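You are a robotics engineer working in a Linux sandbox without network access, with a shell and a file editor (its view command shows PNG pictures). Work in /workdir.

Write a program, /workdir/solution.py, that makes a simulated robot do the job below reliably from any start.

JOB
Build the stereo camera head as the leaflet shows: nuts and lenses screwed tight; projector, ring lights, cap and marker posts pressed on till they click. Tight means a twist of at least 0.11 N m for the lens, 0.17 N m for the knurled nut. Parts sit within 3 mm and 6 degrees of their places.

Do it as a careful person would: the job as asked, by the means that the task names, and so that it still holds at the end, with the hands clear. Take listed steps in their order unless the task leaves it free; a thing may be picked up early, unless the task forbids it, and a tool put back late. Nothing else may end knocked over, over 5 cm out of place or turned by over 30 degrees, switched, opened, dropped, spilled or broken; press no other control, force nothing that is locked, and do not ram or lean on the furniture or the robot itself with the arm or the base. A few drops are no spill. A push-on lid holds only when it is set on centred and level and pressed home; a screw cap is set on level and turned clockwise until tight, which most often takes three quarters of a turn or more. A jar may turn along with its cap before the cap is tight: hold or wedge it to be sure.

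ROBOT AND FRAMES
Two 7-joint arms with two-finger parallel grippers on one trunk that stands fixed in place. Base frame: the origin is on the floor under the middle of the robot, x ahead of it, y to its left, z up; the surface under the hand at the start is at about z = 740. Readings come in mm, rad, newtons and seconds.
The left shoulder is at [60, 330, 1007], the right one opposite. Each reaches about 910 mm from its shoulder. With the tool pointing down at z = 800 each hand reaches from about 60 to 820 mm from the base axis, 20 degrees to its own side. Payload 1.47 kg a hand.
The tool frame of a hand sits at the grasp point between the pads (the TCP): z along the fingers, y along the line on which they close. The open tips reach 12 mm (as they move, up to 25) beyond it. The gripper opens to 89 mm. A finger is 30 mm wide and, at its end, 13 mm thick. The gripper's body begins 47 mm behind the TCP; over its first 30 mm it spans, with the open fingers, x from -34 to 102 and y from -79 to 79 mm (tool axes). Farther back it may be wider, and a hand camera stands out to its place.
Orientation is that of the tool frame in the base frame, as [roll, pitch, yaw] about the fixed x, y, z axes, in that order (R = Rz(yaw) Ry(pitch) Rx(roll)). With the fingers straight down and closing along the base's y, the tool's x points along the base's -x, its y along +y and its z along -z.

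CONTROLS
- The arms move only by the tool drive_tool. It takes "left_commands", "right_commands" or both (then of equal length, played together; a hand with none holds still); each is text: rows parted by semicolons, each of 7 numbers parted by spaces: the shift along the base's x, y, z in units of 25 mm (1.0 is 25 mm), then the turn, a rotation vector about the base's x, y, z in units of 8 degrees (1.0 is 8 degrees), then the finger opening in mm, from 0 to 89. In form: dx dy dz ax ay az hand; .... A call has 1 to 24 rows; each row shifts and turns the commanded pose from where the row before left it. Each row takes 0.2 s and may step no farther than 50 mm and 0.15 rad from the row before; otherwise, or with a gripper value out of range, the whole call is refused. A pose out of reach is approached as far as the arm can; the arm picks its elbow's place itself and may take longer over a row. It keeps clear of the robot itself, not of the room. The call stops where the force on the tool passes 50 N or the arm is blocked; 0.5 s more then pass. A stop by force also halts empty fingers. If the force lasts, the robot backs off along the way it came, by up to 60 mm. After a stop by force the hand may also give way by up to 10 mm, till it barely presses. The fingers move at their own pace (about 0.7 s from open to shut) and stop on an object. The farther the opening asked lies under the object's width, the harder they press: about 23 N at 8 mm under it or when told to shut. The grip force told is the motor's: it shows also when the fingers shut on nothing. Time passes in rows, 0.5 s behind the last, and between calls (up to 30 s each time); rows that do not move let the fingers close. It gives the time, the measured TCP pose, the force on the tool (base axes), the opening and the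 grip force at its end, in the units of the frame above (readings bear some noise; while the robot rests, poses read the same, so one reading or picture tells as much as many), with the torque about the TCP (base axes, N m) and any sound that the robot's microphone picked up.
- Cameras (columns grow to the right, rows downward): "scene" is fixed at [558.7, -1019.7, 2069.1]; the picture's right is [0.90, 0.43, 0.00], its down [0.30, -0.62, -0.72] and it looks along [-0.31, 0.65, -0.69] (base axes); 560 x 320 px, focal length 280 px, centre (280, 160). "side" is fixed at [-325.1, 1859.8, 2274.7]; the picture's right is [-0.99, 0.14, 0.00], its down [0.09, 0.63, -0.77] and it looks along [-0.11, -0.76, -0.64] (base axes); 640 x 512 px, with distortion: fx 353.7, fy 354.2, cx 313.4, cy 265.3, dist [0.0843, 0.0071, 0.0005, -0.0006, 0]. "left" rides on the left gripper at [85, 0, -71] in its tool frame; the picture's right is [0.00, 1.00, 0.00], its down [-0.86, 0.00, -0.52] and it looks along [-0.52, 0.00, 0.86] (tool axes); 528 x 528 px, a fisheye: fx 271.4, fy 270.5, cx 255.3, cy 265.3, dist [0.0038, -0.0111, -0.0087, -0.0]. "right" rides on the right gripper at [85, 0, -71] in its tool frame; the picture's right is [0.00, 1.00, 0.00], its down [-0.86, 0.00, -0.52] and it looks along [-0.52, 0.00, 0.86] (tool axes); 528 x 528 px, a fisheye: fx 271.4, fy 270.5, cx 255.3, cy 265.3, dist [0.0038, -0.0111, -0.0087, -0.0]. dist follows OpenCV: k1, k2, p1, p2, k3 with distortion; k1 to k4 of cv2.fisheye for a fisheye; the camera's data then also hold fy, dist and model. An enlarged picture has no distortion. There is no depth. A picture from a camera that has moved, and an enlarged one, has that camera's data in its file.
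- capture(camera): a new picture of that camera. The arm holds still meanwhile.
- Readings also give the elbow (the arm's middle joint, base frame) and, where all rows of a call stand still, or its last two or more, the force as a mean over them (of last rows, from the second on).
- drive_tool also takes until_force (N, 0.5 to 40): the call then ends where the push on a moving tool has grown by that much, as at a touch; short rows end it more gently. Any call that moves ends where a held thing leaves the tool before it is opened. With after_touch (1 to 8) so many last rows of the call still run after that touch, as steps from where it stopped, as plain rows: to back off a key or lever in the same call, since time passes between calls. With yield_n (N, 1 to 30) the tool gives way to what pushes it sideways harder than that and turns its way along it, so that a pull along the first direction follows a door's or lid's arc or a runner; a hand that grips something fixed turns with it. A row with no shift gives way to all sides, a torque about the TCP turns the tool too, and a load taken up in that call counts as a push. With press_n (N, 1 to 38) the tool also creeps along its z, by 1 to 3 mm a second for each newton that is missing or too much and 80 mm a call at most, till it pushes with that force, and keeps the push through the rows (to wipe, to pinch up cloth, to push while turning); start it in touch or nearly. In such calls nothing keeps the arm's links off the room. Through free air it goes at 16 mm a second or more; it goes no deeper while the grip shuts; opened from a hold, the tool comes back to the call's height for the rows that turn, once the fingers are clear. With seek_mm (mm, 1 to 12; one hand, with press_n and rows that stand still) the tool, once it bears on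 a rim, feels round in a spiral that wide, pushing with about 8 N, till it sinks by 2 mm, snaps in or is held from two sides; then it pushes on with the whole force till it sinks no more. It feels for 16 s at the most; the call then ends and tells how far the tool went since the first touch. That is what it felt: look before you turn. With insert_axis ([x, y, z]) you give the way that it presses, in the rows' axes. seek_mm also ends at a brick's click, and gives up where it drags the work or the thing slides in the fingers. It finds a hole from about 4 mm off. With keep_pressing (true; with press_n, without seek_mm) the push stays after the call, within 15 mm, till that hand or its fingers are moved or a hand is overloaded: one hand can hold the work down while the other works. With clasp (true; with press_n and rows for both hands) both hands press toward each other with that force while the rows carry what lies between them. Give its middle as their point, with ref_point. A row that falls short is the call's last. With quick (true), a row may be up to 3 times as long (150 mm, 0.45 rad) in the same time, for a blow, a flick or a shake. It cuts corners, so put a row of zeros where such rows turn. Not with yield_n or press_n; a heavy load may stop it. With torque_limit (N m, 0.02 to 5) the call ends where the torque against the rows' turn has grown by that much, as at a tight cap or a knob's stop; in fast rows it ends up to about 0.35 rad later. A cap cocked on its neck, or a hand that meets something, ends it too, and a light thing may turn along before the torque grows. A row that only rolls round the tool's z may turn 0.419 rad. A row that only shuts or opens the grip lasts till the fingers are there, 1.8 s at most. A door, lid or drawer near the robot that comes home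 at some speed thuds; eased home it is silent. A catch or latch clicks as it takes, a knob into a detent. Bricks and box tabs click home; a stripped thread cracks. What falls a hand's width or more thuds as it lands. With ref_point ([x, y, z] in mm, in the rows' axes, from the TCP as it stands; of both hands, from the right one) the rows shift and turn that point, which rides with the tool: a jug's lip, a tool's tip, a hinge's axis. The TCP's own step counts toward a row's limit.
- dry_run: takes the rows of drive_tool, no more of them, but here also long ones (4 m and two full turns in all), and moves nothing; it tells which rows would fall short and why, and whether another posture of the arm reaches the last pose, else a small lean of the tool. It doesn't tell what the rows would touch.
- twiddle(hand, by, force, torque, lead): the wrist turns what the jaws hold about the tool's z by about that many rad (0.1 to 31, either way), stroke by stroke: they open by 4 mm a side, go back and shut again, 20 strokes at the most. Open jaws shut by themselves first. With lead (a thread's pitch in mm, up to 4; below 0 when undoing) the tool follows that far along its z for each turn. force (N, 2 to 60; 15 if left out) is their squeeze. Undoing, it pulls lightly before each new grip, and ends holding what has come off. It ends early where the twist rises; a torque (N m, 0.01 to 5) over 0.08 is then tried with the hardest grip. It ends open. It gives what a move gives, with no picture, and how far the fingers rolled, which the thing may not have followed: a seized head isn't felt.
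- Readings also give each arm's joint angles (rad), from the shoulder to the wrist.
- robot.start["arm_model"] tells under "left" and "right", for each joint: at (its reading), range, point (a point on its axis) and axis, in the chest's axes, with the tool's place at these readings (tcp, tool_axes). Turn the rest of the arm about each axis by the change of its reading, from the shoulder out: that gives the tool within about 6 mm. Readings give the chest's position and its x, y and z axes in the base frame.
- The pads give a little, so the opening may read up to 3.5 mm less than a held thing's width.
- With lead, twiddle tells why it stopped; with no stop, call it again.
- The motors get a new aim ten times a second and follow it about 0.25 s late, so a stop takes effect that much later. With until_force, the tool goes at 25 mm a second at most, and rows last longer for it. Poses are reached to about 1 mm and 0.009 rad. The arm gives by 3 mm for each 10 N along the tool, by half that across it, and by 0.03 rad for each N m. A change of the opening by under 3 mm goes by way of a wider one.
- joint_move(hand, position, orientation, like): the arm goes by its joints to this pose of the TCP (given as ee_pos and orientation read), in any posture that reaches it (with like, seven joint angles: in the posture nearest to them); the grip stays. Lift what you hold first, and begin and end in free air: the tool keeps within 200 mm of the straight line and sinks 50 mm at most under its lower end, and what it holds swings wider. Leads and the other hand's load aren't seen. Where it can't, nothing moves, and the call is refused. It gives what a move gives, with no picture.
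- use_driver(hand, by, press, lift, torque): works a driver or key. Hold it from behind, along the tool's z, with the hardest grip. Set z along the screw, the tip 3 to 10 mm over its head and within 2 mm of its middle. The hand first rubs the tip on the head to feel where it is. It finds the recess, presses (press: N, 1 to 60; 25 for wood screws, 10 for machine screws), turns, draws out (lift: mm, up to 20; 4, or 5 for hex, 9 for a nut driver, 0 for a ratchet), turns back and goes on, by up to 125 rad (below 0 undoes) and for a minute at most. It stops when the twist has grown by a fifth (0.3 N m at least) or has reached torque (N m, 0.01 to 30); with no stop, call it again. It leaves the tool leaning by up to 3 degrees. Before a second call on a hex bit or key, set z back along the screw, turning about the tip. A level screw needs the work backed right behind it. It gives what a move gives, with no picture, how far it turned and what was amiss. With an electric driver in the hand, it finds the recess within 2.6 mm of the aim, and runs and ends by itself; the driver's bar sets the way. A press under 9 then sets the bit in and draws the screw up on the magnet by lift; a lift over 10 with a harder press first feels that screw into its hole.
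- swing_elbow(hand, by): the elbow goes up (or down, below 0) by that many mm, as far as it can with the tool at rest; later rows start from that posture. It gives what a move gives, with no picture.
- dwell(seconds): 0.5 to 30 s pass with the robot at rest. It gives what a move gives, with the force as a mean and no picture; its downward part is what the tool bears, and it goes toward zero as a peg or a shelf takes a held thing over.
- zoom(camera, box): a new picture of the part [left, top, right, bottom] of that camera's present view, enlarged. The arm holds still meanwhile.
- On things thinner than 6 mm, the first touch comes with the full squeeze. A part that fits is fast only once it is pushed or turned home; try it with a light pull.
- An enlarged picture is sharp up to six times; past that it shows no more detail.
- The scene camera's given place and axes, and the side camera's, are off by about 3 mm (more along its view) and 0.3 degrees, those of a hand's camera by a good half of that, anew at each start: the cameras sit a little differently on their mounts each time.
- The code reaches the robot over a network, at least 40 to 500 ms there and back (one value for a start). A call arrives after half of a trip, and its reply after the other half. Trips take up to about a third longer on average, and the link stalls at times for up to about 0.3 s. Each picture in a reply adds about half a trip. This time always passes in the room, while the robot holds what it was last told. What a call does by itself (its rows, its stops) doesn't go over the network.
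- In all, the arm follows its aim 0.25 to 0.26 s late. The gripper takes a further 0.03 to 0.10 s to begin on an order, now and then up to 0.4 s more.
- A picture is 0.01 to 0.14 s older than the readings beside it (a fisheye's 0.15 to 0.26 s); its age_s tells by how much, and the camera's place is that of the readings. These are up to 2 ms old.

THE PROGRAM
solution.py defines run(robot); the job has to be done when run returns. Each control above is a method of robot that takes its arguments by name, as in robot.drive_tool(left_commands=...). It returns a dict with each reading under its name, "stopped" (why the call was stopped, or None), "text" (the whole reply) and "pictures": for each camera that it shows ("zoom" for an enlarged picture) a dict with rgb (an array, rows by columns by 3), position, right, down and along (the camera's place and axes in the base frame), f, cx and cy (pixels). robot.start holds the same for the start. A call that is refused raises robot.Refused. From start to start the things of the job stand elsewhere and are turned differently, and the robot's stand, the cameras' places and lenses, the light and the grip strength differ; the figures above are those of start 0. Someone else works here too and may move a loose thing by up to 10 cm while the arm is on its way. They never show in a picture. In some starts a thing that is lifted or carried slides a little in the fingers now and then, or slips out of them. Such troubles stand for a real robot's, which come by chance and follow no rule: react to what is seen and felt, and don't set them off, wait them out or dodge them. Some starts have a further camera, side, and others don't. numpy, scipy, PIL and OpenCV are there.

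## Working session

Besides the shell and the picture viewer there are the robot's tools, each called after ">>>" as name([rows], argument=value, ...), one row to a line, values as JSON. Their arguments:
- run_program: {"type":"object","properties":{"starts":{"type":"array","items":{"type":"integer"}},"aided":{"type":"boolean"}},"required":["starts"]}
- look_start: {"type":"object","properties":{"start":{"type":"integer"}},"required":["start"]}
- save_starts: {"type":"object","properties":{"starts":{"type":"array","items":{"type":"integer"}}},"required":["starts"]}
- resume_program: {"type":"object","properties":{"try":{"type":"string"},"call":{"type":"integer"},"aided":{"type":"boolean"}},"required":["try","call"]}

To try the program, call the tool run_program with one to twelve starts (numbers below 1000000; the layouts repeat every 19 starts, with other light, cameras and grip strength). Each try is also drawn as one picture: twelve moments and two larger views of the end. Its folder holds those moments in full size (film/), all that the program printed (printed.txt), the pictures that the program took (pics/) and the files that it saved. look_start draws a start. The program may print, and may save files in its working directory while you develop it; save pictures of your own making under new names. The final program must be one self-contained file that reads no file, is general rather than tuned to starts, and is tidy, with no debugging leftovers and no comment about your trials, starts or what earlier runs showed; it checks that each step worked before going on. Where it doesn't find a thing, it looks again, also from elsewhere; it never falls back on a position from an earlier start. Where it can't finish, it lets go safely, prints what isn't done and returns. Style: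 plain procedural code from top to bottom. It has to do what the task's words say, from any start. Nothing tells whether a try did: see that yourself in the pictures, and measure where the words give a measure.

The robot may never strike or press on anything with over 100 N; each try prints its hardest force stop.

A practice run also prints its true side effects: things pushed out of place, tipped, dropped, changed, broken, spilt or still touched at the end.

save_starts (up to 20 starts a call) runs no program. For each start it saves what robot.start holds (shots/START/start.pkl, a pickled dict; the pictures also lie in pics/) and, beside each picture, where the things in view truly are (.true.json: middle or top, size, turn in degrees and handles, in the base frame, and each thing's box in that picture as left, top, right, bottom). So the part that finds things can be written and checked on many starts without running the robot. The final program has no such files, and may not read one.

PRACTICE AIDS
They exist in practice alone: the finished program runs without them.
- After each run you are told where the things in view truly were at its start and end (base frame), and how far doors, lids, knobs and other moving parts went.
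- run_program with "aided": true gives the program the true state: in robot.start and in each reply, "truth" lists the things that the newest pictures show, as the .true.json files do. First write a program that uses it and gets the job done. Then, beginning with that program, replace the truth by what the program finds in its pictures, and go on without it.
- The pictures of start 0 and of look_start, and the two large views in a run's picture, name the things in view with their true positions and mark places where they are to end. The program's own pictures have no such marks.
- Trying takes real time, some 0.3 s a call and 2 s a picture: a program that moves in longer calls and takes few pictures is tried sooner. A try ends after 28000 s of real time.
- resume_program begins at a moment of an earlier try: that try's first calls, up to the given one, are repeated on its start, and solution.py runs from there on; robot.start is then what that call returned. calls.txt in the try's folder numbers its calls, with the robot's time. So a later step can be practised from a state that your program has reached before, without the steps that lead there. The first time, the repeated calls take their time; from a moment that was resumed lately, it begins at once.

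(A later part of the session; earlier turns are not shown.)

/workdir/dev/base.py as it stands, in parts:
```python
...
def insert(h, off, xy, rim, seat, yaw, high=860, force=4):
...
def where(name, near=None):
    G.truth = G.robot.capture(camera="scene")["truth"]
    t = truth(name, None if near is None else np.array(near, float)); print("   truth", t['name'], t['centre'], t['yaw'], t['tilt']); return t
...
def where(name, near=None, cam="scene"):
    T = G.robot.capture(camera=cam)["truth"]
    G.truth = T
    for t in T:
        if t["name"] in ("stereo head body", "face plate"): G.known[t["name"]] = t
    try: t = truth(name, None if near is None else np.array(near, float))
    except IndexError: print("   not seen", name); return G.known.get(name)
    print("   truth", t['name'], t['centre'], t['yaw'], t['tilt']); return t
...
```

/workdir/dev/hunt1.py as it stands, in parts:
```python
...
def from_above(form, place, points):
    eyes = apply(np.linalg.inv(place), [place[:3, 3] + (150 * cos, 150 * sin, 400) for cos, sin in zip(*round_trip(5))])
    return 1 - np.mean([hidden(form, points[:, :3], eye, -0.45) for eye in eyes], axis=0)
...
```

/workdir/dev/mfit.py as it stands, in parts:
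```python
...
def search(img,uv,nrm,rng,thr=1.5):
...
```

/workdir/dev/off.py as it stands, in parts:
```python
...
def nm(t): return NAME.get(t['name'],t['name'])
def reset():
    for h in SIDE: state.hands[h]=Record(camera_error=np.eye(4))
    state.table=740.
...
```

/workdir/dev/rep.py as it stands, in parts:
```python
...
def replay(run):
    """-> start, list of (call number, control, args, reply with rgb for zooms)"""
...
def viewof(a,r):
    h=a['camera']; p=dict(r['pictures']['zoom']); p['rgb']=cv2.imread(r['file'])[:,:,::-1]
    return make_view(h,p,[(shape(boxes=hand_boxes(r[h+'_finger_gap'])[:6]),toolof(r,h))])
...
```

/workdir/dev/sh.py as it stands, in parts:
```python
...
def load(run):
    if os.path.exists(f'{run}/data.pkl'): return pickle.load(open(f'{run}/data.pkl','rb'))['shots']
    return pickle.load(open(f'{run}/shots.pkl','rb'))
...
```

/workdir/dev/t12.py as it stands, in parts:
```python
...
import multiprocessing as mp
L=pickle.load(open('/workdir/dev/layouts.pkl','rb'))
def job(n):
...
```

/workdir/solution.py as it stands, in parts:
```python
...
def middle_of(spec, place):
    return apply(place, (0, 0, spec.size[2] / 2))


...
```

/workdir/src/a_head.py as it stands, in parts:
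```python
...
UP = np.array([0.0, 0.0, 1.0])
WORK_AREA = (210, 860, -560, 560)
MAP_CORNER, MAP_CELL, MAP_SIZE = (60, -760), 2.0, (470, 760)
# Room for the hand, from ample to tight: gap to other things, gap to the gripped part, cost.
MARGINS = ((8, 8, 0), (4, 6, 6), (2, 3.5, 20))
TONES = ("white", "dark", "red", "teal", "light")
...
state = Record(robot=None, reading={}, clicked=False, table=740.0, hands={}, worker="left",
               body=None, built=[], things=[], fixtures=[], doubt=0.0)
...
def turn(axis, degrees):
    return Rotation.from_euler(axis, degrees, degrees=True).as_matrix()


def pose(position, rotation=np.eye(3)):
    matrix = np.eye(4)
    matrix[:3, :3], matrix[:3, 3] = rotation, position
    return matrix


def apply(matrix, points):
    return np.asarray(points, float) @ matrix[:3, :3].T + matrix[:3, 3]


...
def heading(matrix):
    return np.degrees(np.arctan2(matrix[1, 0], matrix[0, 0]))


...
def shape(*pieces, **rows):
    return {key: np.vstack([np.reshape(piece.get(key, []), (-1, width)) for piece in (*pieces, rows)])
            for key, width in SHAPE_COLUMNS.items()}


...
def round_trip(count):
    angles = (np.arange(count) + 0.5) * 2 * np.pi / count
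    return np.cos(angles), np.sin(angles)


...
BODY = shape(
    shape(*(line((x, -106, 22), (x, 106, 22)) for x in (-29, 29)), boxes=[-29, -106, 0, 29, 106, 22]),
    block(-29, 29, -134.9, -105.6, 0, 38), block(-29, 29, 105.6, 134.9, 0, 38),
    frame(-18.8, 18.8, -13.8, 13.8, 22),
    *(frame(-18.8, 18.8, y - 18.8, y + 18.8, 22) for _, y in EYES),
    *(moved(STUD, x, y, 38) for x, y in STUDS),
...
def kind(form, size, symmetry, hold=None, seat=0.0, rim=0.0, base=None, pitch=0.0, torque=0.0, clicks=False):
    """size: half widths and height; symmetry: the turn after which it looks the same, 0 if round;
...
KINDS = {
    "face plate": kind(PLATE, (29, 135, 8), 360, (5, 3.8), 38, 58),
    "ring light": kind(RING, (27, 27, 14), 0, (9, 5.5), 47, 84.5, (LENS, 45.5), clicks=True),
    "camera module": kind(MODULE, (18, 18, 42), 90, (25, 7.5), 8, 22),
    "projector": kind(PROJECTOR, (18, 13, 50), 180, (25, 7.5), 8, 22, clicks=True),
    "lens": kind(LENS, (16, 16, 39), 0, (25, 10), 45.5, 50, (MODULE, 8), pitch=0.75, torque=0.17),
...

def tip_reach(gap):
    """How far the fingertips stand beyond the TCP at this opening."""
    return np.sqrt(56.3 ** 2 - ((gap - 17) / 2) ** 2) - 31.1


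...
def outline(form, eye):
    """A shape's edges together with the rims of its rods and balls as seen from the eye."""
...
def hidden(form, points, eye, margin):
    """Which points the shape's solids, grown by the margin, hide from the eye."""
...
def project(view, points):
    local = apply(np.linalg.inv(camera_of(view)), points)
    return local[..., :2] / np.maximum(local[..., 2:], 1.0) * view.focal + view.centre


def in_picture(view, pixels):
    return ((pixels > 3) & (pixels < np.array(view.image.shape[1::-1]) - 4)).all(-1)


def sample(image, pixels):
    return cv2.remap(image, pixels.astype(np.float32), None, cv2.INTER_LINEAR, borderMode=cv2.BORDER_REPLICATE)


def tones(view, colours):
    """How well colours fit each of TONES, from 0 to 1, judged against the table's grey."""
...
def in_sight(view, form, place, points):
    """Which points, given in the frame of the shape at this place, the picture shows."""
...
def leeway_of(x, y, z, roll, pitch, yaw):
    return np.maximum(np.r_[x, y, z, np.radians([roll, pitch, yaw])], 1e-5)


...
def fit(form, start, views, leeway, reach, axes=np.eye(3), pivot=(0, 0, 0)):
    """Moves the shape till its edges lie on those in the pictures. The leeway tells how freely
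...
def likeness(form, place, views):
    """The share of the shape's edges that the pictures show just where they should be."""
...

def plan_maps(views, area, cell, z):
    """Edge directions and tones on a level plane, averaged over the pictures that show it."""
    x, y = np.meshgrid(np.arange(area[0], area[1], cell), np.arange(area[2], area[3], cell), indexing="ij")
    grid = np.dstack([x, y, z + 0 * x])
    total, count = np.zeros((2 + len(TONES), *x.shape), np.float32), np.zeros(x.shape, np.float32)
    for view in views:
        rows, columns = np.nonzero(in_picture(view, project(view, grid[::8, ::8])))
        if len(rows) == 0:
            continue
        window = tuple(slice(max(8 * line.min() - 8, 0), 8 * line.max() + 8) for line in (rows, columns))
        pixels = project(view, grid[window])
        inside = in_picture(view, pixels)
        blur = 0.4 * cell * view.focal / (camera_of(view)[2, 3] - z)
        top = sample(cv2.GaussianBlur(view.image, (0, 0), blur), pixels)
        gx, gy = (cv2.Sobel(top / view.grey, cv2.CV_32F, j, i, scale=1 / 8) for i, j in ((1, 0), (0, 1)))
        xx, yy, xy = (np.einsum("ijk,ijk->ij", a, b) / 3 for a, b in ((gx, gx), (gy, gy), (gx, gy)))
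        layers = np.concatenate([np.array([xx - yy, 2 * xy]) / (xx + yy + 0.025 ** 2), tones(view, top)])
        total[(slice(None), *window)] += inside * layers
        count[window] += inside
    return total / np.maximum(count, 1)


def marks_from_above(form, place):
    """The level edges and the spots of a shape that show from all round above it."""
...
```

```bash
cd /workdir; cat dev/diag.py; echo ------; cat dev/hunt1.py; echo ------; cat dev/cases.py; echo -----; cat dev/off.py; echo ----; cat dev/rep.py; echo ----; cat dev/exp1.py
```

```text
# ---- development only: logging against the truth
import pickle, time, traceback
LOG, REPLIES, TRUTH = [], [], {}
_N = {"stereo head body": "body", "dot projector": "projector", "diffuser cap": "cap", "knurled nut": "nut"}
np.set_printoptions(precision=1, suppress=True, linewidth=200)
def log(*a):
    LOG.append(f"{len(REPLIES):4d} {state.reading.get('clock', 0):5.0f} " + " ".join(str(x) for x in a))
    with open("log.txt", "a") as f: f.write(LOG[-1] + "\n")
def true_of(name, point):
    c = [t for t in state.reading.get("truth") or [] if _N.get(t["name"], t["name"]) == name]
    if not c: return "-"
    t = min(c, key=lambda t: np.linalg.norm(np.subtract(t["centre"], point)))
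    return f"true-est {np.subtract(t['centre'], point)} yaw {t['yaw']} tilt {t['tilt']}"
def wrap(name, after=None, before=None):
    inner = globals()[name]
    def outer(*a, **k):
        b = before(*a, **k) if before else None
        r = inner(*a, **k)
        if after: after(r, b, *a, **k)
        return r
    globals()[name] = outer
def _call(r, b, control, **k):
    pics = {c: {x: y for x, y in p.items() if x != "rgb"} for c, p in r.get("pictures", {}).items()}
    REPLIES.append((control, k, dict(r, pictures=pics)))
    extra = {x: str(v)[:70] for x, v in r.items() if v is not None and not x.startswith(("stopped in", "left_", "right_", "chest", "text", "pictures", "clock", "truth", "left joints", "right joints"))}
    if "stopped" in extra: extra["stopped"] = str(r["stopped"]).split("): ")[-1].split(";")[0][:60]
    h = "left" if "left_commands" in k or k.get("hand") == "left" else "right"
    if extra and control != "zoom": log("   ", control[:5], {x: v for x, v in k.items() if "commands" not in x and x != "hand"}, extra, r[h + "_ee_pos"], "F", r[h + "_contact_force"], "gap", r[h + "_finger_gap"])
wrap("call", _call)
SCORE = [0]
def _bf(r, b, *a, **k): SCORE[0] = round(float(r[1]), 2)
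wrap("best_fit", _bf)
def _lk(r, b, *a, **k): SCORE[0] = round(float(r), 2)
wrap("likeness", _lk)
wrap("install", None, lambda name, spot: STEP.__setitem__(0, name) or log("==", name, spot))
wrap("take_stock", lambda r, b, *a: log("stock", [(t.name[:4], t.pose[:2, 3].round().astype(int).tolist(), round(tilt(t.pose))) for t in state.things] if len(state.built) else len(state.things), "body", state.body[:3, 3], round(heading(state.body), 1)))
wrap("calibrate", lambda r, b, *a: log("cameras", [twist_to(np.eye(4), h.camera_error) * [1, 1, 1, 57.3, 57.3, 57.3] for h in state.hands.values()]))
wrap("plan_move", lambda r, b, *a, **k: log("plan", r and (r.hand, round(r.cost), r.grip.family, "at", r.thing.pose[:3, 3], "yaw", round(yaw_of(r.thing.pose @ r.grip.pose)), "->", round(yaw_of(r.target @ r.grip.pose)), r.opening, r.release)))
wrap("measure_thing", lambda r, b, hand, t: log("  thing", SCORE[0], "moved", t.pose[:3, 3] - b[:3, 3], true_of(t.name, middle_of(KINDS[t.name], t.pose))), lambda hand, t: t.pose)
wrap("measure_body", lambda r, b, v, f: log("  body", SCORE[0], "moved", state.body[:3, 3] - b[:3, 3], round(heading(state.body), 2), true_of("body", state.body[:3, 3] + UP * 27)), lambda v, f: state.body)
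def _ml(r, b, hand, v):
    l = state.hands[hand].load; d = tool_pose(hand) @ b
    log("  load", SCORE[0], "slid", held_pose(hand)[:3, 3] - d[:3, 3], np.degrees(turn_between(d, held_pose(hand))), true_of(l.thing.name, middle_of(KINDS[l.thing.name], held_pose(hand))))
wrap("measure_load", _ml, lambda hand, v: state.hands[hand].load.hold)
wrap("aim_at_seat", lambda r, b, hand, name, spot, turned: log("  seat", SCORE[0], "shift", (r - seat_of(name, spot))[:2, 3]))
HOME = [None]
def _rel(hand): return held_pose(hand)[:3, 3] - HOME[0][:3, 3]
def _drive(r, b, hand, *p, **k):
    if HOME[0] is not None and state.hands[hand].load: log("     rel", _rel(hand), round(tilt(held_pose(hand)), 1), "stop" if r else "", {x: v for x, v in k.items() if x in ("until_force", "press_n")})
wrap("drive", _drive)
def _home(hand, home): HOME[0] = home
def _done(tag):
    def f(r, b, *a): HOME[0] = None; log("  " + tag, r)
    return f
wrap("enter", _done("entered"), _home)
wrap("push_home", _done("pushed"), _home)
wrap("park", lambda r, b, hand: b[0] or abs(b[1]) < 1.5 and abs(joints_of(hand)[0]) < 0.8 or log("  parked", hand, "J1", b[1], "->", joints_of(hand)[:3]), lambda hand: (state.hands[hand].parked, joints_of(hand)[0]))
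wrap("look_on_seat", lambda r, b, *a: log("  on seat?", r))
wrap("look_round", lambda r, b, name, p: log("  looked round", p, [(t.pose[:3, 3], round(tilt(t.pose))) for t in known(name)]))
STEP = [None]
def _bo():
    HOME[0] = None
    log("!! back off", traceback.format_exc().strip().split("\n")[-1][19:], "score", SCORE[0], [(t["centre"], t["tilt"]) for t in state.reading.get("truth") or [] if _N.get(t["name"], t["name"]) == STEP[0]])
wrap("back_off", None, _bo)
wrap("screw_tight", lambda r, b, *a: log("  tight", r, "calls", len(REPLIES) - b), lambda *a: len(REPLIES))
wrap("inspect", lambda r, b, v, t, spot: log("  inspect", SCORE[0], "height", r and round(r, 1), "off", (t.pose - seat_of(t.name, spot))[:2, 3], true_of(t.name, middle_of(KINDS[t.name], t.pose))))
wrap("pull_plate_closer", lambda r, b, t: log("  raked", t.pose[:3, 3] - b[:3, 3], round(heading(t.pose) - heading(b), 1)), lambda t: t.pose)
_run = run
def run(robot):
    t0 = time.process_time()
    try:
        _run(robot)
        T = [t for c in ("scene",) for t in robot.capture(camera=c).get("truth") or []]
        log("truth", [(t["name"][:9], t["centre"], t["yaw"], t["tilt"]) for t in T])
    finally:
        log("end", "built", len(state.built), "cpu", round(time.process_time() - t0))
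        pickle.dump((dict(robot.start, pictures={c: {x: y for x, y in p.items() if x != "rgb"} for c, p in robot.start["pictures"].items()}), REPLIES), open("replies.pkl", "wb"))
------
exec(open('/workdir/dev/cases.py').read())
import multiprocessing as mp
def from_above(form, place, points):
    eyes = apply(np.linalg.inv(place), [place[:3, 3] + (150 * cos, 150 * sin, 400) for cos, sin in zip(*round_trip(5))])
    return 1 - np.mean([hidden(form, points[:, :3], eye, -0.45) for eye in eyes], axis=0)
def colour_match(form, place, views):
    marks = {}
    spots0 = form["spots"]
    spots0 = spots0[~np.isin(spots0[:, 3], (0, 4)) | (from_above(form, place, spots0) > 0.7)]
    for view in views:
        spots = spots0[in_sight(view, form, place, spots0[:, :3])] if len(spots0) else []
        if len(spots):
            fits = tones(view, sample(view.image, project(view, apply(place, spots[:, :3]))[None])[0])
            for tone, row in zip(spots[:, 3].astype(int), fits.T):
                marks.setdefault(tone, []).append(row[tone])
    return min((np.mean(row) for row in marks.values()), default=0.8)
def marks_from_above(form, place):
    edges = outline(form, apply(np.linalg.inv(place), (0.1, 0.1, 400)))
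    edges = edges[np.abs(edges[:, 3:] @ place[2, :3]) < 0.5]
    edges, spots = (rows[from_above(form, place, rows) > 0.7] for rows in (edges, form["spots"]))
    return edges[::len(edges) // 120 + 1], spots
def candidates(spec, search, rest, count, cell=2.5, yaws=None):
    area = search.area
    border = 60 if spec.size[1] > 100 else 26
    edges, spots = marks_from_above(spec.shape, rest)
    edges = edges[::len(edges) // 60 + 1]
    best = best_yaw = None
    def layers_at(point):
        key = cell, border, 4 * round(point[2] / 4)
        if key not in search.maps:
            wide = np.add(area, np.array([-1, 1, -1, 1]) * border * cell)
            search.maps[key] = plan_maps(search.views, wide, cell, state.table + key[2]).astype(np.float32)
        i, j = np.rint(point[:2] / cell).astype(int) + border
        return search.maps[key][:, i:i - 2 * border, j:j - 2 * border]
    for yaw in yaws:
        place = pose((0, 0, 0), turn("z", yaw)) @ rest
        score = 0
        for point, along in zip(apply(place, edges[:, :3]), edges[:, 3:] @ place[:3, :3].T):
            layers, (u, v) = layers_at(point), along[:2].astype(np.float32)
            score = score + (v * v - u * u) * layers[0] - 2 * u * v * layers[1]
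        score = np.maximum(score / len(edges), 0)
        for tone in set(spots[:, 3].astype(int)):
            chosen = apply(place, spots[spots[:, 3] == tone, :3])
            score *= 0.15 + 0.85 * sum(layers_at(point)[2 + tone] for point in chosen) / len(chosen)
        if best is None:
            best, best_yaw = score, np.zeros(score.shape)
        best_yaw[score > best] = yaw
        best = np.maximum(best, score)
    best *= search.floor < state.table + middle_of(spec, rest)[2]
    result, near = [], int(spec.size[0] / cell)
    for _ in range(count):
        i, j = np.unravel_index(best.argmax(), best.shape)
        found = pose((area[0] + i * cell, area[2] + j * cell, state.table), turn("z", best_yaw[i, j]))
        result.append((found @ rest, best[i, j]))
        best[max(i - near, 0):i + near, max(j - near, 0):j + near] = 0
    return result
def all_rests(name):
    spec = KINDS[name]
    if name == "face plate":
        turns = [turn("x", a) @ turn("y", b) for a in (0, -8, 8, -16, 16) for b in range(-80, 81, 20)]
    elif name == "marker post":
        turns = [turn("y", a) for a in (0, *range(46, 131, 14))]
    else:
        turns = [turn("y", a) @ turn("z", b) for a in range(0, 181, 30) for b in range(0, spec.symmetry if a % 180 and spec.symmetry else 1, 30)]
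    solid = np.vstack(list(solid_corners(spec.shape)))
    out = []
    for t in turns:
        low = (solid @ t.T)[:, 2].min(); mid = t @ (0, 0, spec.size[2] / 2)
        for foot in (0, 10, 22, 34, 46):
            out.append(pose((-mid[0], -mid[1], foot - low), t))
    return out
def hunt(name, views, centre):
    spec = KINDS[name]
    area = np.repeat(np.round(centre[:2]), 2) + (-150, 150, -150, 150)
    grid = np.dstack(np.meshgrid(np.arange(area[0], area[1], 2.5), np.arange(area[2], area[3], 2.5), indexing="ij"))
    search = Record(views=views, area=area, maps={}, floor=height_at(height_map(), grid))
    step = 5 if name == "face plate" else 10 if name == "marker post" else 15
    found = []
    t0 = time.time()
    for rest in all_rests(name):
        flat = abs(rest[2, 2]) > .999
        found += candidates(spec, search, rest, 3, yaws=np.arange(0, max(spec.symmetry, 1) if flat else 360, step))
    found.sort(key=lambda p: -p[1])
    t1 = time.time()
    global FOUND; FOUND = found
    blockers = [(assembly(), state.body)] + [(KINDS[t.name].shape, t.pose) for t in state.things if np.linalg.norm(t.pose[:2, 3] - centre[:2]) < 220]
    sv = [screened(v, *blockers) for v in views]
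    res = []
    for k, (g, rough) in enumerate(found[:40]):
        p = fit(spec.shape, g, views, leeway_of(6, 6, 6, 15, 15, 15), 5.0, pivot=UP * spec.size[2] / 2)
        res.append((likeness(spec.shape, p, sv), colour_match(spec.shape, p, sv), rough, k, p, g))
    return res, t1 - t0, time.time() - t1
def job(i):
    c = C[i]; V = setup(c); spec = KINDS[c['name']]
    res, ta, tb = hunt(c['name'], V, c['centre'])
    tc = np.array(c['truth']['centre'])
    def ok(p): return np.linalg.norm(middle_of(spec, p) - tc) < 5 and abs(tilt(p) - c['truth']['tilt']) < 8
    res.sort(key=lambda r: -r[0] * r[1])
    good = [r for r in res if ok(r[4])]; bad = [r for r in res if not ok(r[4])]
    f = lambda r: f"l{r[0]:.2f} c{r[1]:.2f} r{r[2]:.2f} #{r[3]} d{np.linalg.norm(middle_of(spec, r[4]) - tc):.0f} t{tilt(r[4]):.0f}"
    print(i, c['name'], 't', c['truth']['tilt'], 'OK ' if ok(res[0][4]) else 'BAD', len(good), good and f(good[0]), '| bad', bad and f(bad[0]), f"{ta:.0f}+{tb:.0f}s", flush=True)
    near = [(k, round(float(r), 2), round(tilt(g))) for k, (g, r) in enumerate(FOUND) if np.linalg.norm(middle_of(spec, g) - tc) < 9]
    print('     near', len(FOUND), near[:8], 'top', [(middle_of(spec, g).round().tolist(), round(float(r), 2)) for g, r in FOUND[:40:8]])
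    return res
C = load_cases([f'024_start{n}' for n in (114,117,124)])
if __name__ == '__main__':
    with mp.Pool(2) as P: R = P.map(job, [int(a) for a in sys.argv[1:]] or range(len(C)), 1)
    pickle.dump(R, open('/workdir/dev/hunt.pkl', 'wb'))
------
exec(open('/workdir/dev/rep.py').read())
def load_cases(runs):
    out=[]
    for run in runs:
        start,R=replay(run); C=pickle.load(open(f'/workdir/runs/{run}/cases.pkl','rb'))
        for c in C:
            Z=[(a,r) for n,k,a,r in R if k=='zoom' and n<=c['call']][-3:]
            c['run']=run; c['zooms']=Z
            ts=truth(Z[-1][1],c['name']) or [c['truth']]
            c['truth']=min(ts,key=lambda t:np.linalg.norm(np.subtract(t['centre'],c['truth']['centre'])))
            out.append(c)
    return out
def setup(c):
    reset(); state.reading={'chest position':[0,0,1007.]}
    for h in SIDE: state.hands[h].camera_error=c['errors'][h]
    state.body=c['body']; state.built=c['built']; state.fixtures=[(RACK,p) for p in c['fixtures']]
    state.things=[Record(name=n,pose=p,fast=False) for n,p in c['things']]
    return [viewof(a,r) for a,r in c['zooms']]
def crop(v,point,rad=45,size=130):
    u=project(v,np.array(point,float)); s=rad*v.focal/np.linalg.norm(point-v.mount[:3,3])
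    M=np.array([[size/2/s,0,size/2-u[0]*size/2/s],[0,size/2/s,size/2-u[1]*size/2/s]])
    return cv2.warpAffine(np.clip(v.image[:,:,::-1],0,255).astype(np.uint8),M,(size,size),flags=cv2.INTER_CUBIC)
-----
import sys,pickle,time,glob; sys.path.insert(0,'/workdir/dev')
exec(open('/workdir/src/a_head.py').read()+open('/workdir/src/b_head.py').read())
from tile import tile
NAME={"stereo head body":"body","dot projector":"projector","diffuser cap":"cap","knurled nut":"nut"}
def nm(t): return NAME.get(t['name'],t['name'])
def reset():
    for h in SIDE: state.hands[h]=Record(camera_error=np.eye(4))
    state.table=740.
def tool(s): return pose(s['pose'][0],Rotation.from_euler('xyz',s['pose'][1]).as_matrix())
def mk(s): return make_view(s['hand'],s['pic'],[(shape(boxes=hand_boxes(s['gap'])[:6]),tool(s))])
def data(r): return pickle.load(open(r+'/data.pkl','rb'))
def truths(D):
    T={}
    for t in D['start']['truth']+[t for s in D['shots'][:8] for t in s['truth']]:
        if nm(t) in KINDS: T[(nm(t),tuple(t['centre']))]=t
    return list(T.values())
def tpose(t):
    n=nm(t); return pose((t['centre'][0],t['centre'][1],748 if n=='marker post' else 740),turn('z',t['yaw']+90))
def draw(view,items,k=1):
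    im=cv2.resize(np.clip(view.image[:,:,::-1],0,255).astype(np.uint8),None,fx=k,fy=k)
    for form,place in items:
        p,a,m,c=edge_misfits(view,form,place,0.7)
        for u,w in zip(project(view,p),c): cv2.circle(im,tuple(np.round(((u+.5)*k-.5)*16).astype(int)),20,(0,255,0) if w>.5 else (0,0,255),-1,cv2.LINE_AA,4)
    return im
RUNS=[f'/workdir/runs/019_start{n}' for n in (4,6,7,8,9,10,11,12,15)]
def calibrated(r):
    D=data(r); V=[mk(s) for s in D['shots']]; T=truths(D); reset()
    tb=tpose([t for t in T if nm(t)=='body'][0])
    b=fit_cameras([V[i] for i in list(range(8))+[8,9,10,12,13,14]],shifted(tb,(1,-1,0)))
    return D,V,T,b,tb
np.set_printoptions(precision=2,suppress=True,linewidth=200)
----
exec(open('/workdir/dev/off.py').read())
import json,os
def replay(run):
    """-> start, list of (call number, control, args, reply with rgb for zooms)"""
    d=f'/workdir/runs/{run}'
    start,R=pickle.load(open(d+'/replies.pkl','rb'))
    files=sorted(glob.glob(d+'/pics/*_zoom.png'),key=lambda f:int(os.path.basename(f).split('_')[0])); k=0; out=[]; last=dict(start)
    for n,(c,a,r) in enumerate(R,1):
        r={**{x:y for x,y in last.items() if x.startswith(('left_','right_'))},**r}; last=r
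        if c=='zoom':
            r['file']=files[k]; k+=1
        out.append((n,c,a,r))
    return start,out
def toolof(r,h): return pose(r[h+'_ee_pos'],Rotation.from_euler('xyz',r[h+'_orientation']).as_matrix())
def viewof(a,r):
    h=a['camera']; p=dict(r['pictures']['zoom']); p['rgb']=cv2.imread(r['file'])[:,:,::-1]
    return make_view(h,p,[(shape(boxes=hand_boxes(r[h+'_finger_gap'])[:6]),toolof(r,h))])
def truth(r,name): return [t for t in r.get('truth') or [] if nm(t)==name]
----

def J(h): return np.round(joints_of(h), 2).tolist()
def posture_test():
    h = "left"
    for like_pose in ((380, 350, 1000, 70), (500, 300, 980, 70), (560, 250, 950, 70), (620, 330, 950, 70)):
        for goal in ((400, 480, 950, 120), (750, 450, 900, 120), (700, 200, 900, 120)):
            cross(h, pose(goal[:3], fingers_down(goal[3]))); drive(h, pose(goal[:3], fingers_down(goal[3])))
            log("via", goal, J(h))
        p = pose(like_pose[:3], fingers_down(like_pose[3])); cross(h, p); drive(h, p)
        log("at", like_pose, J(h))
        t = state.reading["clock"]
        try:
            r = call("joint_move", hand=h, position=list(map(float, p[:3, 3])), orientation=list(map(float, Rotation.from_matrix(p[:3, :3]).as_euler("xyz"))), like=[0, -0.3, 0, 2.2, 0, 1.2, joints_of(h)[6]])
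            log("joint_move", r["clock"] - t, J(h), r["left_ee_pos"], r["stopped"], r["text"][-300:].replace("\n", " | "))
        except state.robot.Refused as e:
            log("refused", e)
        state.hands[h].aim = tool_pose(h)
def _run(robot):
    begin(robot)
    take_stock("projector", (0, 0), None)
    chance = np.random.default_rng(int(abs(state.body[1, 3]) * 10))
    make_way_for("left")
    posture_test()
    done = set()
    for name, spot in STEPS:
        try:
            things = [t for t in known(name) if id(t) not in done]
            seat = seat_of(name, spot)
            plan = plan_move(things, [raised(seat, 45)])
            if not plan: continue
            done.add(id(plan.thing))
            take(plan)
            h = plan.hand; arm = state.hands[h]
            share = chance.uniform(0, 0.9)
            at = tool_pose(h)[:3, 3] * (1 - share) + share * seat[:3, 3]
            lean = chance.choice([0, 20]) if name == "face plate" else chance.choice([30, 60, 85])
            at[2] = 740 + 60 + (0 if lean < 40 else 35)
            goal = pose(at, fingers_down(yaw_of(arm.aim) if name == "face plate" else bearing(h, pose(at)) + 180, lean * 1.0))
            goal = raised(goal, max(0, 12 - room_under(np.vstack([hand_points(89), apply(arm.load.hold, part_points(name))]), goal, height_map(plan.thing, 10))))
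            travel(h, goal, must_arrive=False)
            arm.load = None
            set_fingers(h, 89); call("dwell", seconds=3)
            drive(h, raised(arm.aim, 60))
            log("DROP", name, lean, tool_pose(h)[:3, 3])
            centre = np.array([at[0], at[1], state.table])
            views = [look_from(nearer_hand(at), centre, 170, wrist, 280, 10) for wrist in (70, 170, 270)]
            T = [t for t in robot.capture(camera="scene")["truth"] if _N.get(t["name"], t["name"]) == name]
            others = [t.pose[:2, 3] for t in known(name) if t is not plan.thing]
            t = max(T, key=lambda t: min([np.linalg.norm(o - t["centre"][:2]) for o in others], default=0))
            CASES.append(dict(name=name, call=len(REPLIES), centre=centre, truth=t, things=[(x.name, x.pose) for x in state.things if x is not plan.thing], body=state.body, fixtures=[p for _, p in state.fixtures], errors={k: a.camera_error for k, a in state.hands.items()}, built=list(state.built)))
            pickle.dump(CASES, open("cases.pkl", "wb"))
            log("LANDED", t["centre"], t["yaw"], t["tilt"], t["foot_top_z"])
            plan.thing.pose = pose((*t["centre"][:2], t["foot_top_z"][1] - KINDS[name].size[2]), turn("z", t["yaw"] + 90))
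        except Trouble as e:
            log("trouble", e); back_off()
CASES = []
```

```bash
cd /workdir; ls runs | sed 's/_start.*//' | uniq -c | tail -12; cat > dev/z1.py <<'EOF'
exec(open('/workdir/dev/rep.py').read())
rows=[]
for run in ['024_start114','024_start117','024_start124']:
    start,R=replay(run)
    for n,c,a,r in R:
        if c=='zoom':
            p=r['pictures']['zoom']; b=a['box']; im=cv2.imread(r['file'])
            rows.append((b,round(p['f']),im.shape[:2],round(p['cx']),round(p['cy']), round(p['f']*(b[2]-b[0])/im.shape[1])))
rows.sort(key=lambda r:r[-1])
for r in rows[:14]+rows[14::25]: print(r)
L=pickle.load(open('/workdir/dev/layouts.pkl','rb'))
print(type(L), len(L)); k=list(L)[0] if isinstance(L,dict) else 0; print(str(L[k])[:600])
EOF
export OMP_NUM_THREADS=1 OPENBLAS_NUM_THREADS=1; python3 dev/z1.py; cat dev/t12.py | head -40
```

```text
      1 013
      1 014
      1 015
      1 016
      1 017
      3 018
     12 019
      1 020
      2 021
      1 022
     12 023
      3 024
([104, 4, 403, 302], 123, (528, 528), 264, 264, 70)
([113, 0, 419, 306], 123, (528, 528), 264, 264, 71)
([111, 4, 414, 307], 123, (528, 528), 264, 264, 71)
([113, 0, 422, 308], 123, (528, 528), 264, 264, 72)
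([95, 4, 417, 327], 123, (528, 528), 264, 264, 75)
([94, 5, 416, 327], 123, (528, 528), 264, 264, 75)
([93, 4, 414, 325], 123, (528, 528), 264, 264, 75)
([92, 5, 415, 328], 123, (528, 528), 264, 264, 75)
([94, 5, 416, 326], 123, (528, 528), 264, 264, 75)
([92, 1, 418, 328], 123, (528, 528), 264, 264, 76)
([94, 1, 418, 325], 123, (528, 528), 264, 264, 76)
([93, 3, 421, 331], 123, (528, 528), 264, 264, 76)
([92, 4, 417, 329], 123, (528, 528), 264, 264, 76)
([93, 0, 419, 326], 123, (528, 528), 264, 264, 76)
([99, 3, 424, 327], 123, (528, 528), 264, 264, 76)
([106, 15, 403, 312], 260, (528, 528), 266, 462, 146)
([107, 16, 403, 312], 263, (528, 528), 265, 462, 148)
([108, 17, 404, 313], 265, (528, 528), 262, 460, 149)
([109, 19, 404, 314], 270, (528, 528), 260, 458, 151)
([232, 110, 435, 300], 519, (528, 528), 50, 431, 200)
([161, 171, 346, 356], 710, (528, 528), 270, 269, 249)
([183, 207, 329, 353], 923, (528, 528), 261, 208, 255)
([195, 202, 319, 326], 1111, (528, 528), 256, 270, 261)
<class 'dict'> 19
[{'name': 'face plate', 'centre': [738.0, 13.0, 744.0], 'size': [270.0, 58.0, 8.0], 'yaw': -90.0, 'tilt': 0, 'foot_top_z': [740.0, 748.0], 'box': [156, 332, 262, 354]}, {'name': 'camera module', 'centre': [699.0, 272.0, 761.0], 'size': [36.0, 36.0, 42.0], 'yaw': 164.0, 'tilt': 0, 'foot_top_z': [740.0, 782.0], 'box': [307, 323, 331, 350]}, {'name': 'camera module', 'centre': [553.0, -229.0, 761.0], 'size': [36.0, 36.0, 42.0], 'yaw': 30.0, 'tilt': 0, 'foot_top_z': [740.0, 782.0], 'box': [67, 264, 92, 292]}, {'name': 'dot projector', 'centre': [468.0, 179.0, 765.0], 'size': [26.0, 36.0, 50.0], 'y
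exec(open('/workdir/dev/off.py').read())
import multiprocessing as mp
L=pickle.load(open('/workdir/dev/layouts.pkl','rb'))
def job(n):
    reset(); state.reading={'chest position':[0,0,1007.]}; state.built=[]; out=[]
    state.body=tpose([t for t in L[n] if nm(t)=='body'][0])
    state.things=[Record(name=nm(t),pose=tpose(t)) for t in L[n] if nm(t) in KINDS and nm(t)!='body']
    state.fixtures=[(RACK,pose(t.pose[:3,3])) for t in state.things if t.name=='marker post']
    t0=time.time()
    for name,spot in STEPS:
        th=[t for t in state.things if t.name==name]; p=plan_move(th,[seat_of(name,spot)])
        if p is None:
            q=plan_move(th,free_spots(th[0])) if name!='face plate' else None
            out.append(f"{name}:NONE relay {q and round(q.cost)}"); t=th[0]
        else:
            t=p.thing
            if p.cost>45 or p.grip.lean or p.grip.offset or p.opening-p.grip.width<12: out.append(f"{name}:{p.hand[0]} c{p.cost:.0f} {p.grip.family[1:]} op{p.opening-p.grip.width:.0f}/{p.release-p.grip.width:.0f} sp{spare_reach(p.hand,t.pose@p.grip.pose):.0f}")
        state.things=[x for x in state.things if x is not t]; state.built.append((name,spot))
    return f"{n} {time.time()-t0:.0f}s "+' | '.join(out)
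with mp.Pool(2) as P: print('\n'.join(P.map(job,range(19))))
```

```bash
cd /workdir; cat > dev/z2.py <<'EOF'
exec(open('/workdir/dev/rep.py').read())
rows=[]
for run in ['024_start114','024_start117','024_start124']:
    start,R=replay(run)
    for n,c,a,r in R:
        if c=='zoom':
            p=r['pictures']['zoom']; b=a['box']
            rows.append((b,round(p['f']),round(p['cx']),round(p['cy']), round(p['f']*(b[2]-b[0])/528)))
rows.sort(key=lambda r:r[0][1])
for r in rows[:90:4]: print(r)
L=pickle.load(open('/workdir/dev/layouts.pkl','rb'))
for k in L:
    b=[t for t in L[k] if nm(t)=='body'][0]; P=np.array([t['centre'][:2] for t in L[k] if nm(t) in KINDS])
    print(k,b['centre'][:2],b['yaw'],P.min(0),P.max(0),P.min(0)-b['centre'][:2],P.max(0)-b['centre'][:2],[ (t['centre'][:2],t['yaw']) for t in L[k] if nm(t)=='face plate'])
EOF
export OMP_NUM_THREADS=1 OPENBLAS_NUM_THREADS=1; python3 dev/z2.py
```

```text
([93, 0, 419, 326], 123, 264, 264, 76)
([92, 1, 418, 328], 123, 264, 264, 76)
([93, 3, 421, 331], 123, 264, 264, 76)
([95, 4, 417, 327], 123, 264, 264, 75)
([90, 4, 416, 330], 123, 264, 264, 76)
([92, 5, 415, 328], 123, 264, 264, 75)
([104, 12, 401, 310], 168, 359, 359, 94)
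([108, 15, 406, 313], 259, 259, 462, 146)
([106, 15, 403, 312], 260, 266, 462, 146)
([107, 15, 404, 311], 260, 263, 462, 146)
([104, 16, 401, 313], 262, 272, 462, 147)
([108, 16, 405, 313], 262, 260, 461, 147)
([107, 16, 403, 312], 263, 265, 462, 148)
([106, 16, 402, 311], 263, 268, 463, 148)
([106, 16, 401, 311], 265, 269, 464, 148)
([106, 16, 402, 313], 263, 268, 462, 148)
([107, 16, 402, 311], 265, 266, 463, 148)
([109, 17, 404, 313], 266, 260, 461, 149)
([108, 17, 404, 313], 265, 262, 460, 149)
([108, 17, 404, 313], 265, 262, 460, 149)
([106, 17, 402, 313], 265, 267, 461, 149)
([109, 17, 405, 313], 265, 259, 461, 149)
([108, 17, 403, 312], 266, 263, 461, 149)
0 [595.0, -10.0] -90.0 [ 429. -403.] [741. 299.] [-166. -393.] [146. 309.] [([738.0, 13.0], -90.0)]
1 [545.0, -10.0] -90.0 [ 388. -413.] [763. 311.] [-157. -403.] [218. 321.] [([696.0, -49.0], -95.0)]
2 [495.0, -110.0] -90.0 [ 360. -420.] [705. 193.] [-135. -310.] [210. 303.] [([617.0, -70.0], 92.0)]
3 [595.0, 40.0] -90.0 [ 460. -368.] [765. 363.] [-135. -408.] [170. 323.] [([736.0, 71.0], -78.0)]
4 [445.0, 90.0] -90.0 [ 304. -249.] [673. 370.] [-141. -339.] [228. 280.] [([561.0, 89.0], -89.0)]
5 [495.0, 90.0] -90.0 [ 347. -288.] [700. 379.] [-148. -378.] [205. 289.] [([622.0, 176.0], -96.0)]
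6 [495.0, -10.0] -90.0 [ 332. -388.] [668. 332.] [-163. -378.] [173. 342.] [([668.0, 57.0], -95.0)]
7 [495.0, 90.0] -90.0 [ 360. -251.] [683. 431.] [-135. -341.] [188. 341.] [([662.0, -9.0], 69.0)]
8 [545.0, 40.0] -90.0 [ 393. -345.] [737. 351.] [-152. -385.] [192. 311.] [([737.0, -101.0], -96.0)]
9 [545.0, 40.0] -90.0 [ 380. -354.] [779. 298.] [-165. -394.] [234. 258.] [([706.0, 97.0], -115.0)]
10 [445.0, -10.0] -90.0 [ 272. -415.] [558. 292.] [-173. -405.] [113. 302.] [([558.0, 62.0], -89.0)]
11 [495.0, 40.0] -90.0 [ 308. -295.] [680. 367.] [-187. -335.] [185. 327.] [([669.0, 28.0], -87.0)]
12 [545.0, 40.0] -90.0 [ 407. -291.] [735. 322.] [-138. -331.] [190. 282.] [([735.0, -6.0], 101.0)]
13 [545.0, 40.0] -90.0 [ 410. -334.] [732. 322.] [-135. -374.] [187. 282.] [([679.0, 55.0], 101.0)]
14 [545.0, -10.0] -90.0 [ 387. -362.] [756. 342.] [-158. -352.] [211. 352.] [([725.0, -26.0], -87.0)]
15 [545.0, 40.0] -90.0 [ 410. -326.] [740. 352.] [-135. -366.] [195. 312.] [([688.0, 76.0], -96.0)]
16 [595.0, -10.0] -90.0 [ 460. -345.] [729. 327.] [-135. -335.] [134. 337.] [([729.0, -76.0], -91.0)]
17 [595.0, 40.0] -90.0 [ 456. -259.] [769. 379.] [-139. -299.] [174. 339.] [([761.0, -13.0], 89.0)]
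18 [495.0, -110.0] -90.0 [ 360. -461.] [661. 180.] [-135. -351.] [166. 290.] [([637.0, -107.0], -87.0)]
```

```bash
cd /workdir; cp src/a_head.py dev/a_v3.py; cp src/b_head.py dev/b_v3.py; python3 - <<'EOF'
import re
p='/workdir/src/a_head.py'; s=open(p).read()
i=s.index('def colour_match('); j=s.index('def plan_maps(')
s=s[:i]+'''def from_above(form, place, rows):
    """Those edges or spots of a shape that show from nearly all round above it."""
    eyes = apply(np.linalg.inv(place), [place[:3, 3] + (150 * cos, 150 * sin, 400) for cos, sin in zip(*round_trip(5))])
    return rows[np.mean([hidden(form, rows[:, :3], eye, -0.45) for eye in eyes], axis=0) < 0.3]


def colour_match(form, place, views):
    """The share of right spots for that colour of the shape which fits the pictures worst."""
    marks, lit = {}, from_above(form, place, form["spots"])
    for view in views:
        spots = lit[in_sight(view, form, place, lit[:, :3])]
        if len(spots):
            fits = tones(view, sample(view.image, project(view, apply(place, spots[:, :3]))[None])[0])
            for tone, row in zip(spots[:, 3].astype(int), fits.T):
                marks.setdefault(tone, []).append(row[tone])
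    return min((np.mean(row) for row in marks.values()), default=0.6)


'''+s[j:]
i=s.index('def marks_from_above(')
s=s[:i]+'''def search_grid(search):
    x0, x1, y0, y1 = search.area
    return np.dstack(np.meshgrid(np.arange(x0, x1, search.cell), np.arange(y0, y1, search.cell), indexing="ij"))


def layers_at(search, point):
    """The plan maps of a search at the height of a point, shifted by the point's x and y."""
    border, level = round(search.border / search.cell), search.step * round(point[2] / search.step)
    if level not in search.maps:
        wide = np.add(search.area, np.array([-1, 1, -1, 1]) * border * search.cell)
        search.maps[level] = plan_maps(search.views, wide, search.cell, state.table + level).astype(np.float32)
    i, j = np.rint(point[:2] / search.cell).astype(int) + border
    return search.maps[level][:, i:i - 2 * border, j:j - 2 * border]


def candidates(spec, search, rest, count, weights=1.0):
    """The likeliest poses of a thing in the area of a search, each with a rough score;
    rest is the pose in which it would lie at the origin."""
    edges = outline(spec.shape, apply(np.linalg.inv(rest), (0.1, 0.1, 400)))
    edges = from_above(spec.shape, rest, edges[np.abs(edges[:, 3:] @ rest[2, :3]) < 0.5])
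    edges, spots = edges[::len(edges) // search.edges + 1], from_above(spec.shape, rest, spec.shape["spots"])
    whole = max(spec.symmetry, 1) if abs(rest[2, 2]) > 0.999 else 360
    yaws, scores = np.arange(0, whole, min(6 * search.cell, 150 * search.cell / max(spec.size))), []
    for yaw in yaws:
        place, score = pose((0, 0, 0), turn("z", yaw)) @ rest, 0
        for point, along in zip(apply(place, edges[:, :3]), edges[:, 3:] @ place[:3, :3].T):
            layers, (u, v) = layers_at(search, point), along[:2].astype(np.float32)
            score = score + (v * v - u * u) * layers[0] - 2 * u * v * layers[1]
        score = np.maximum(score / len(edges), 0)
        for tone in set(spots[:, 3].astype(int)):
            chosen = apply(place, spots[spots[:, 3] == tone, :3])
            score *= 0.15 + 0.85 * sum(layers_at(search, point)[2 + tone] for point in chosen) / len(chosen)
        scores.append(score)
    best, best_yaw = weights * np.max(scores, axis=0), yaws[np.argmax(scores, axis=0)]
    result, near, grid = [], int(spec.size[0] / search.cell), search_grid(search)
    for _ in range(count):
        i, j = np.unravel_index(best.argmax(), best.shape)
        if best[i, j] > search.least:
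            result.append((best[i, j], pose((*grid[i, j], state.table), turn("z", best_yaw[i, j])) @ rest))
        best[max(i - near, 0):i + near, max(j - near, 0):j + near] = 0
    return result
'''
open(p,'w').write(s)
EOF
grep -n "maps\b" src/b_head.py | head -30
```

```text
275:    return Record(views=views, area=WORK_AREA, maps={})
362:            state.fixtures, search.maps = [], {}
399:    search = Record(views=views, area=np.repeat(centre[:2], 2) + (-150, 150, -150, 150), maps={})
472:def crowding(tool, width, maps):
474:    for heights, (_, leeway, cost) in zip(maps, MARGINS):
486:        maps = [height_map(thing, margin) for margin, _, _ in MARGINS]
490:                options.append((cost, number, hand, grip, maps))
491:    for cost, number, hand, grip, maps in sorted(options, key=lambda option: option[0]):
495:        tightness, opening = crowding(thing.pose @ grip.pose, grip.width, maps)
500:            landings[key] = landing(hand, thing.name, grip, targets, maps)
508:def landing(hand, name, grip, targets, maps):
515:            tightness, opening = crowding(tool, grip.width, maps)
```

```bash
cd /workdir; python3 - <<'EOF'
p='/workdir/src/a_head.py'; s=open(p).read()
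i=s.index('def search_grid(')
s=s[:i]+'''def layers_at(search, cell, border, point):
    """The plan maps of a search at the height of a point, shifted by the point's x and y."""
    z = 1.6 * cell * round(point[2] / (1.6 * cell))
    if (cell, border, z) not in search.maps:
        wide = np.add(search.area, np.array([-1, 1, -1, 1]) * border * cell)
        search.maps[cell, border, z] = plan_maps(search.views, wide, cell, state.table + z)
    i, j = np.rint(point[:2] / cell).astype(int) + border
    return search.maps[cell, border, z][:, i:i - 2 * border, j:j - 2 * border]


def candidates(spec, search, rest, count, weights=1.0):
    """The likeliest poses of a thing in the area of a search, each after its rough score;
    rest is the pose in which it would lie at the origin."""
    cell, border = (COARSE, 60) if is_long(spec) else (search.cell, 36)
    edges = outline(spec.shape, apply(np.linalg.inv(rest), (0.1, 0.1, 400)))
    edges = from_above(spec.shape, rest, edges[np.abs(edges[:, 3:] @ rest[2, :3]) < 0.5])
    edges, spots = edges[::len(edges) // 100 + 1], from_above(spec.shape, rest, spec.shape["spots"])
    whole = max(spec.symmetry, 1) if abs(rest[2, 2]) > 0.999 else 360
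    best = best_yaw = 0
    for yaw in np.arange(0, whole, 3 if is_long(spec) else 6 * cell):
        place, score = pose((0, 0, 0), turn("z", yaw)) @ rest, 0
        for point, along in zip(apply(place, edges[:, :3]), edges[:, 3:] @ place[:3, :3].T):
            layers, (u, v) = layers_at(search, cell, border, point), along[:2].astype(np.float32)
            score = score + (v * v - u * u) * layers[0] - 2 * u * v * layers[1]
        score = np.maximum(score / len(edges), 0)
        for tone in set(spots[:, 3].astype(int)):
            chosen = apply(place, spots[spots[:, 3] == tone, :3])
            score *= 0.15 + 0.85 * sum(layers_at(search, cell, border, at)[2 + tone] for at in chosen) / len(chosen)
        best, best_yaw = np.maximum(best, score), np.where(score > best, yaw, best_yaw)
    result, near, grid, best = [], int(spec.size[0] / cell), grid_of(search.area, cell), best * weights
    for _ in range(count):
        i, j = np.unravel_index(best.argmax(), best.shape)
        if best[i, j] > 0.05:
            result.append((best[i, j], pose((*grid[i, j], state.table), turn("z", best_yaw[i, j])) @ rest))
        best[max(i - near, 0):i + near, max(j - near, 0):j + near] = 0
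    return result
'''
s=s.replace('''def plan_maps(views, area, cell, z):
    """Edge directions and tones on a level plane, averaged over the pictures that show it."""
    x, y = np.meshgrid(np.arange(area[0], area[1], cell), np.arange(area[2], area[3], cell), indexing="ij")
    grid = np.dstack([x, y, z + 0 * x])
    total, count = np.zeros((2 + len(TONES), *x.shape), np.float32), np.zeros(x.shape, np.float32)
''','''def grid_of(area, cell):
    return np.dstack(np.meshgrid(np.arange(*area[:2], cell), np.arange(*area[2:], cell), indexing="ij"))


def plan_maps(views, area, cell, z):
    """Edge directions and tones on a level plane, averaged over the pictures that show it."""
    grid = np.insert(grid_of(area, cell), 2, z, axis=2)
    count = np.zeros(grid.shape[:2], np.float32)
    total = np.zeros((2 + len(TONES), *count.shape), np.float32)
''')
s=s.replace('''WORK_AREA = (210, 860, -560, 560)
''','''WORK_AREA = (210, 860, -560, 560)
FINE, COARSE = 1.25, 2.5
''')
s=s.replace('''def tip_reach(gap):''','''def is_long(spec):
    return spec.size[1] > 100


def tip_reach(gap):''')
open(p,'w').write(s)
EOF
cat > dev/det.py <<'EOF'
exec(open('/workdir/dev/rep.py').read())
import multiprocessing as mp
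RR=sorted(glob.glob('/workdir/runs/023_start*'))
def job(d):
    run=os.path.basename(d); start,R=replay(run); reset()
    Z=[(a,r) for n,k,a,r in R if k=='zoom'][:8]
    V=[viewof(a,r) for a,r in Z]
    T={}
    for a,r in Z:
        for t in r['truth']:
            if nm(t) in KINDS or nm(t)=='body': T[nm(t),tuple(t['centre'])]=t
    search=Record(views=V,area=WORK_AREA,cell=FINE,maps={}); out=[]; t0=time.time()
    for name in ['body',*KINDS]:
        spec=KINDS.get(name) or kind(BODY,(29,135,54),360)
        ts=[t for t in T.values() if nm(t)==name]; res=[]
        for rough,g in candidates(spec,search,pose((0,0,8*(name=='marker post'))),len(ts)+4):
            views=[v for v in V if in_picture(v,project(v,middle_of(spec,g)))]
            if not views: continue
            p=fit(spec.shape,g,views,leeway_of(5,5,0,0,0,5),3.5)
            l,c=likeness(spec.shape,p,views),colour_match(spec.shape,p,views)
            t=min(ts,key=lambda t:np.linalg.norm(p[:2,3]-t['centre'][:2]))
            ok=np.linalg.norm(p[:2,3]-t['centre'][:2])<8
            res.append((ok,rough*l*c,rough,l,c,(heading(p)-t['yaw']-90+180)%360-180))
        good=[r for r in res if r[0]]; bad=[r for r in res if not r[0]]
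        out.append((name,len(ts),len(good),min(good,key=lambda r:r[1]) if good else None,max(bad,key=lambda r:r[1]) if bad else None))
    return run,out,time.time()-t0
if __name__=='__main__':
    with mp.Pool(2) as P: A=P.map(job,RR,1)
    print([round(a[2]) for a in A])
    for i,name in enumerate(['body',*KINDS]):
        G=[(o[i][3],run) for run,o,_ in A if o[i][3]]; B=[(o[i][4],run) for run,o,_ in A if o[i][4]]
        miss=[run for run,o,_ in A if o[i][1]!=o[i][2]]
        f=lambda r:'%.2f(r%.2f l%.2f c%.2f)'%tuple(r[1:5])
        print(name,'miss',miss,'worst true',[f(r) for r,_ in sorted(G,key=lambda g:g[0][1])[:2]],'best false',[f(r) for r,_ in sorted(B,key=lambda g:-g[0][1])[:2]], [round(r[5]) for r,_ in G] if name in('body','face plate') else '')
EOF
export OMP_NUM_THREADS=1 OPENBLAS_NUM_THREADS=1; time python3 dev/det.py
```

```text
[26, 28, 21, 20, 21, 24, 27, 29, 34, 33, 33, 33]
body miss [] worst true ['0.26(r0.52 l0.49 c1.00)', '0.27(r0.47 l0.56 c1.00)'] best false ['0.12(r0.31 l0.41 c0.91)', '0.09(r0.28 l0.37 c0.91)'] [0, 0, 0, 0, 0, 0, 0, 0, 0, 0, 0, 0]
face plate miss [] worst true ['0.23(r0.48 l0.62 c0.76)', '0.32(r0.64 l0.61 c0.81)'] best false ['0.07(r0.28 l0.39 c0.61)', '0.06(r0.26 l0.46 c0.52)'] [0, 1, 0, 0, 0, 0, 0, 0, 0, 0, 179, 0]
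ring light miss [] worst true ['0.28(r0.60 l0.62 c0.77)', '0.35(r0.69 l0.59 c0.86)'] best false ['0.07(r0.24 l0.33 c0.92)', '0.07(r0.24 l0.31 c0.96)'] 
camera module miss [] worst true ['0.19(r0.52 l0.66 c0.55)', '0.29(r0.56 l0.73 c0.71)'] best false ['0.04(r0.20 l0.31 c0.63)', '0.04(r0.19 l0.31 c0.65)'] 
projector miss [] worst true ['0.22(r0.44 l0.51 c1.00)', '0.32(r0.47 l0.69 c1.00)'] best false ['0.03(r0.22 l0.28 c0.46)', '0.01(r0.09 l0.25 c0.46)'] 
lens miss [] worst true ['0.28(r0.57 l0.54 c0.92)', '0.33(r0.58 l0.59 c0.95)'] best false ['0.21(r0.56 l0.42 c0.88)', '0.20(r0.65 l0.35 c0.88)'] 
marker post miss ['023_start117', '023_start119', '023_start124', '023_start126'] worst true ['0.25(r0.50 l0.51 c1.00)', '0.26(r0.55 l0.57 c0.83)'] best false ['0.40(r0.97 l0.41 c1.00)', '0.32(r0.88 l0.39 c0.96)'] 
cap miss [] worst true ['0.24(r0.61 l0.47 c0.86)', '0.26(r0.72 l0.39 c0.92)'] best false ['0.19(r0.41 l0.49 c0.92)', '0.16(r0.35 l0.48 c0.94)'] 
nut miss [] worst true ['0.25(r0.54 l0.53 c0.86)', '0.41(r0.74 l0.55 c1.00)'] best false ['0.30(r0.52 l0.58 c0.99)', '0.24(r0.53 l0.46 c1.00)'] 
real	2m49.403s
user	5m18.533s
sys	0m4.311s
```

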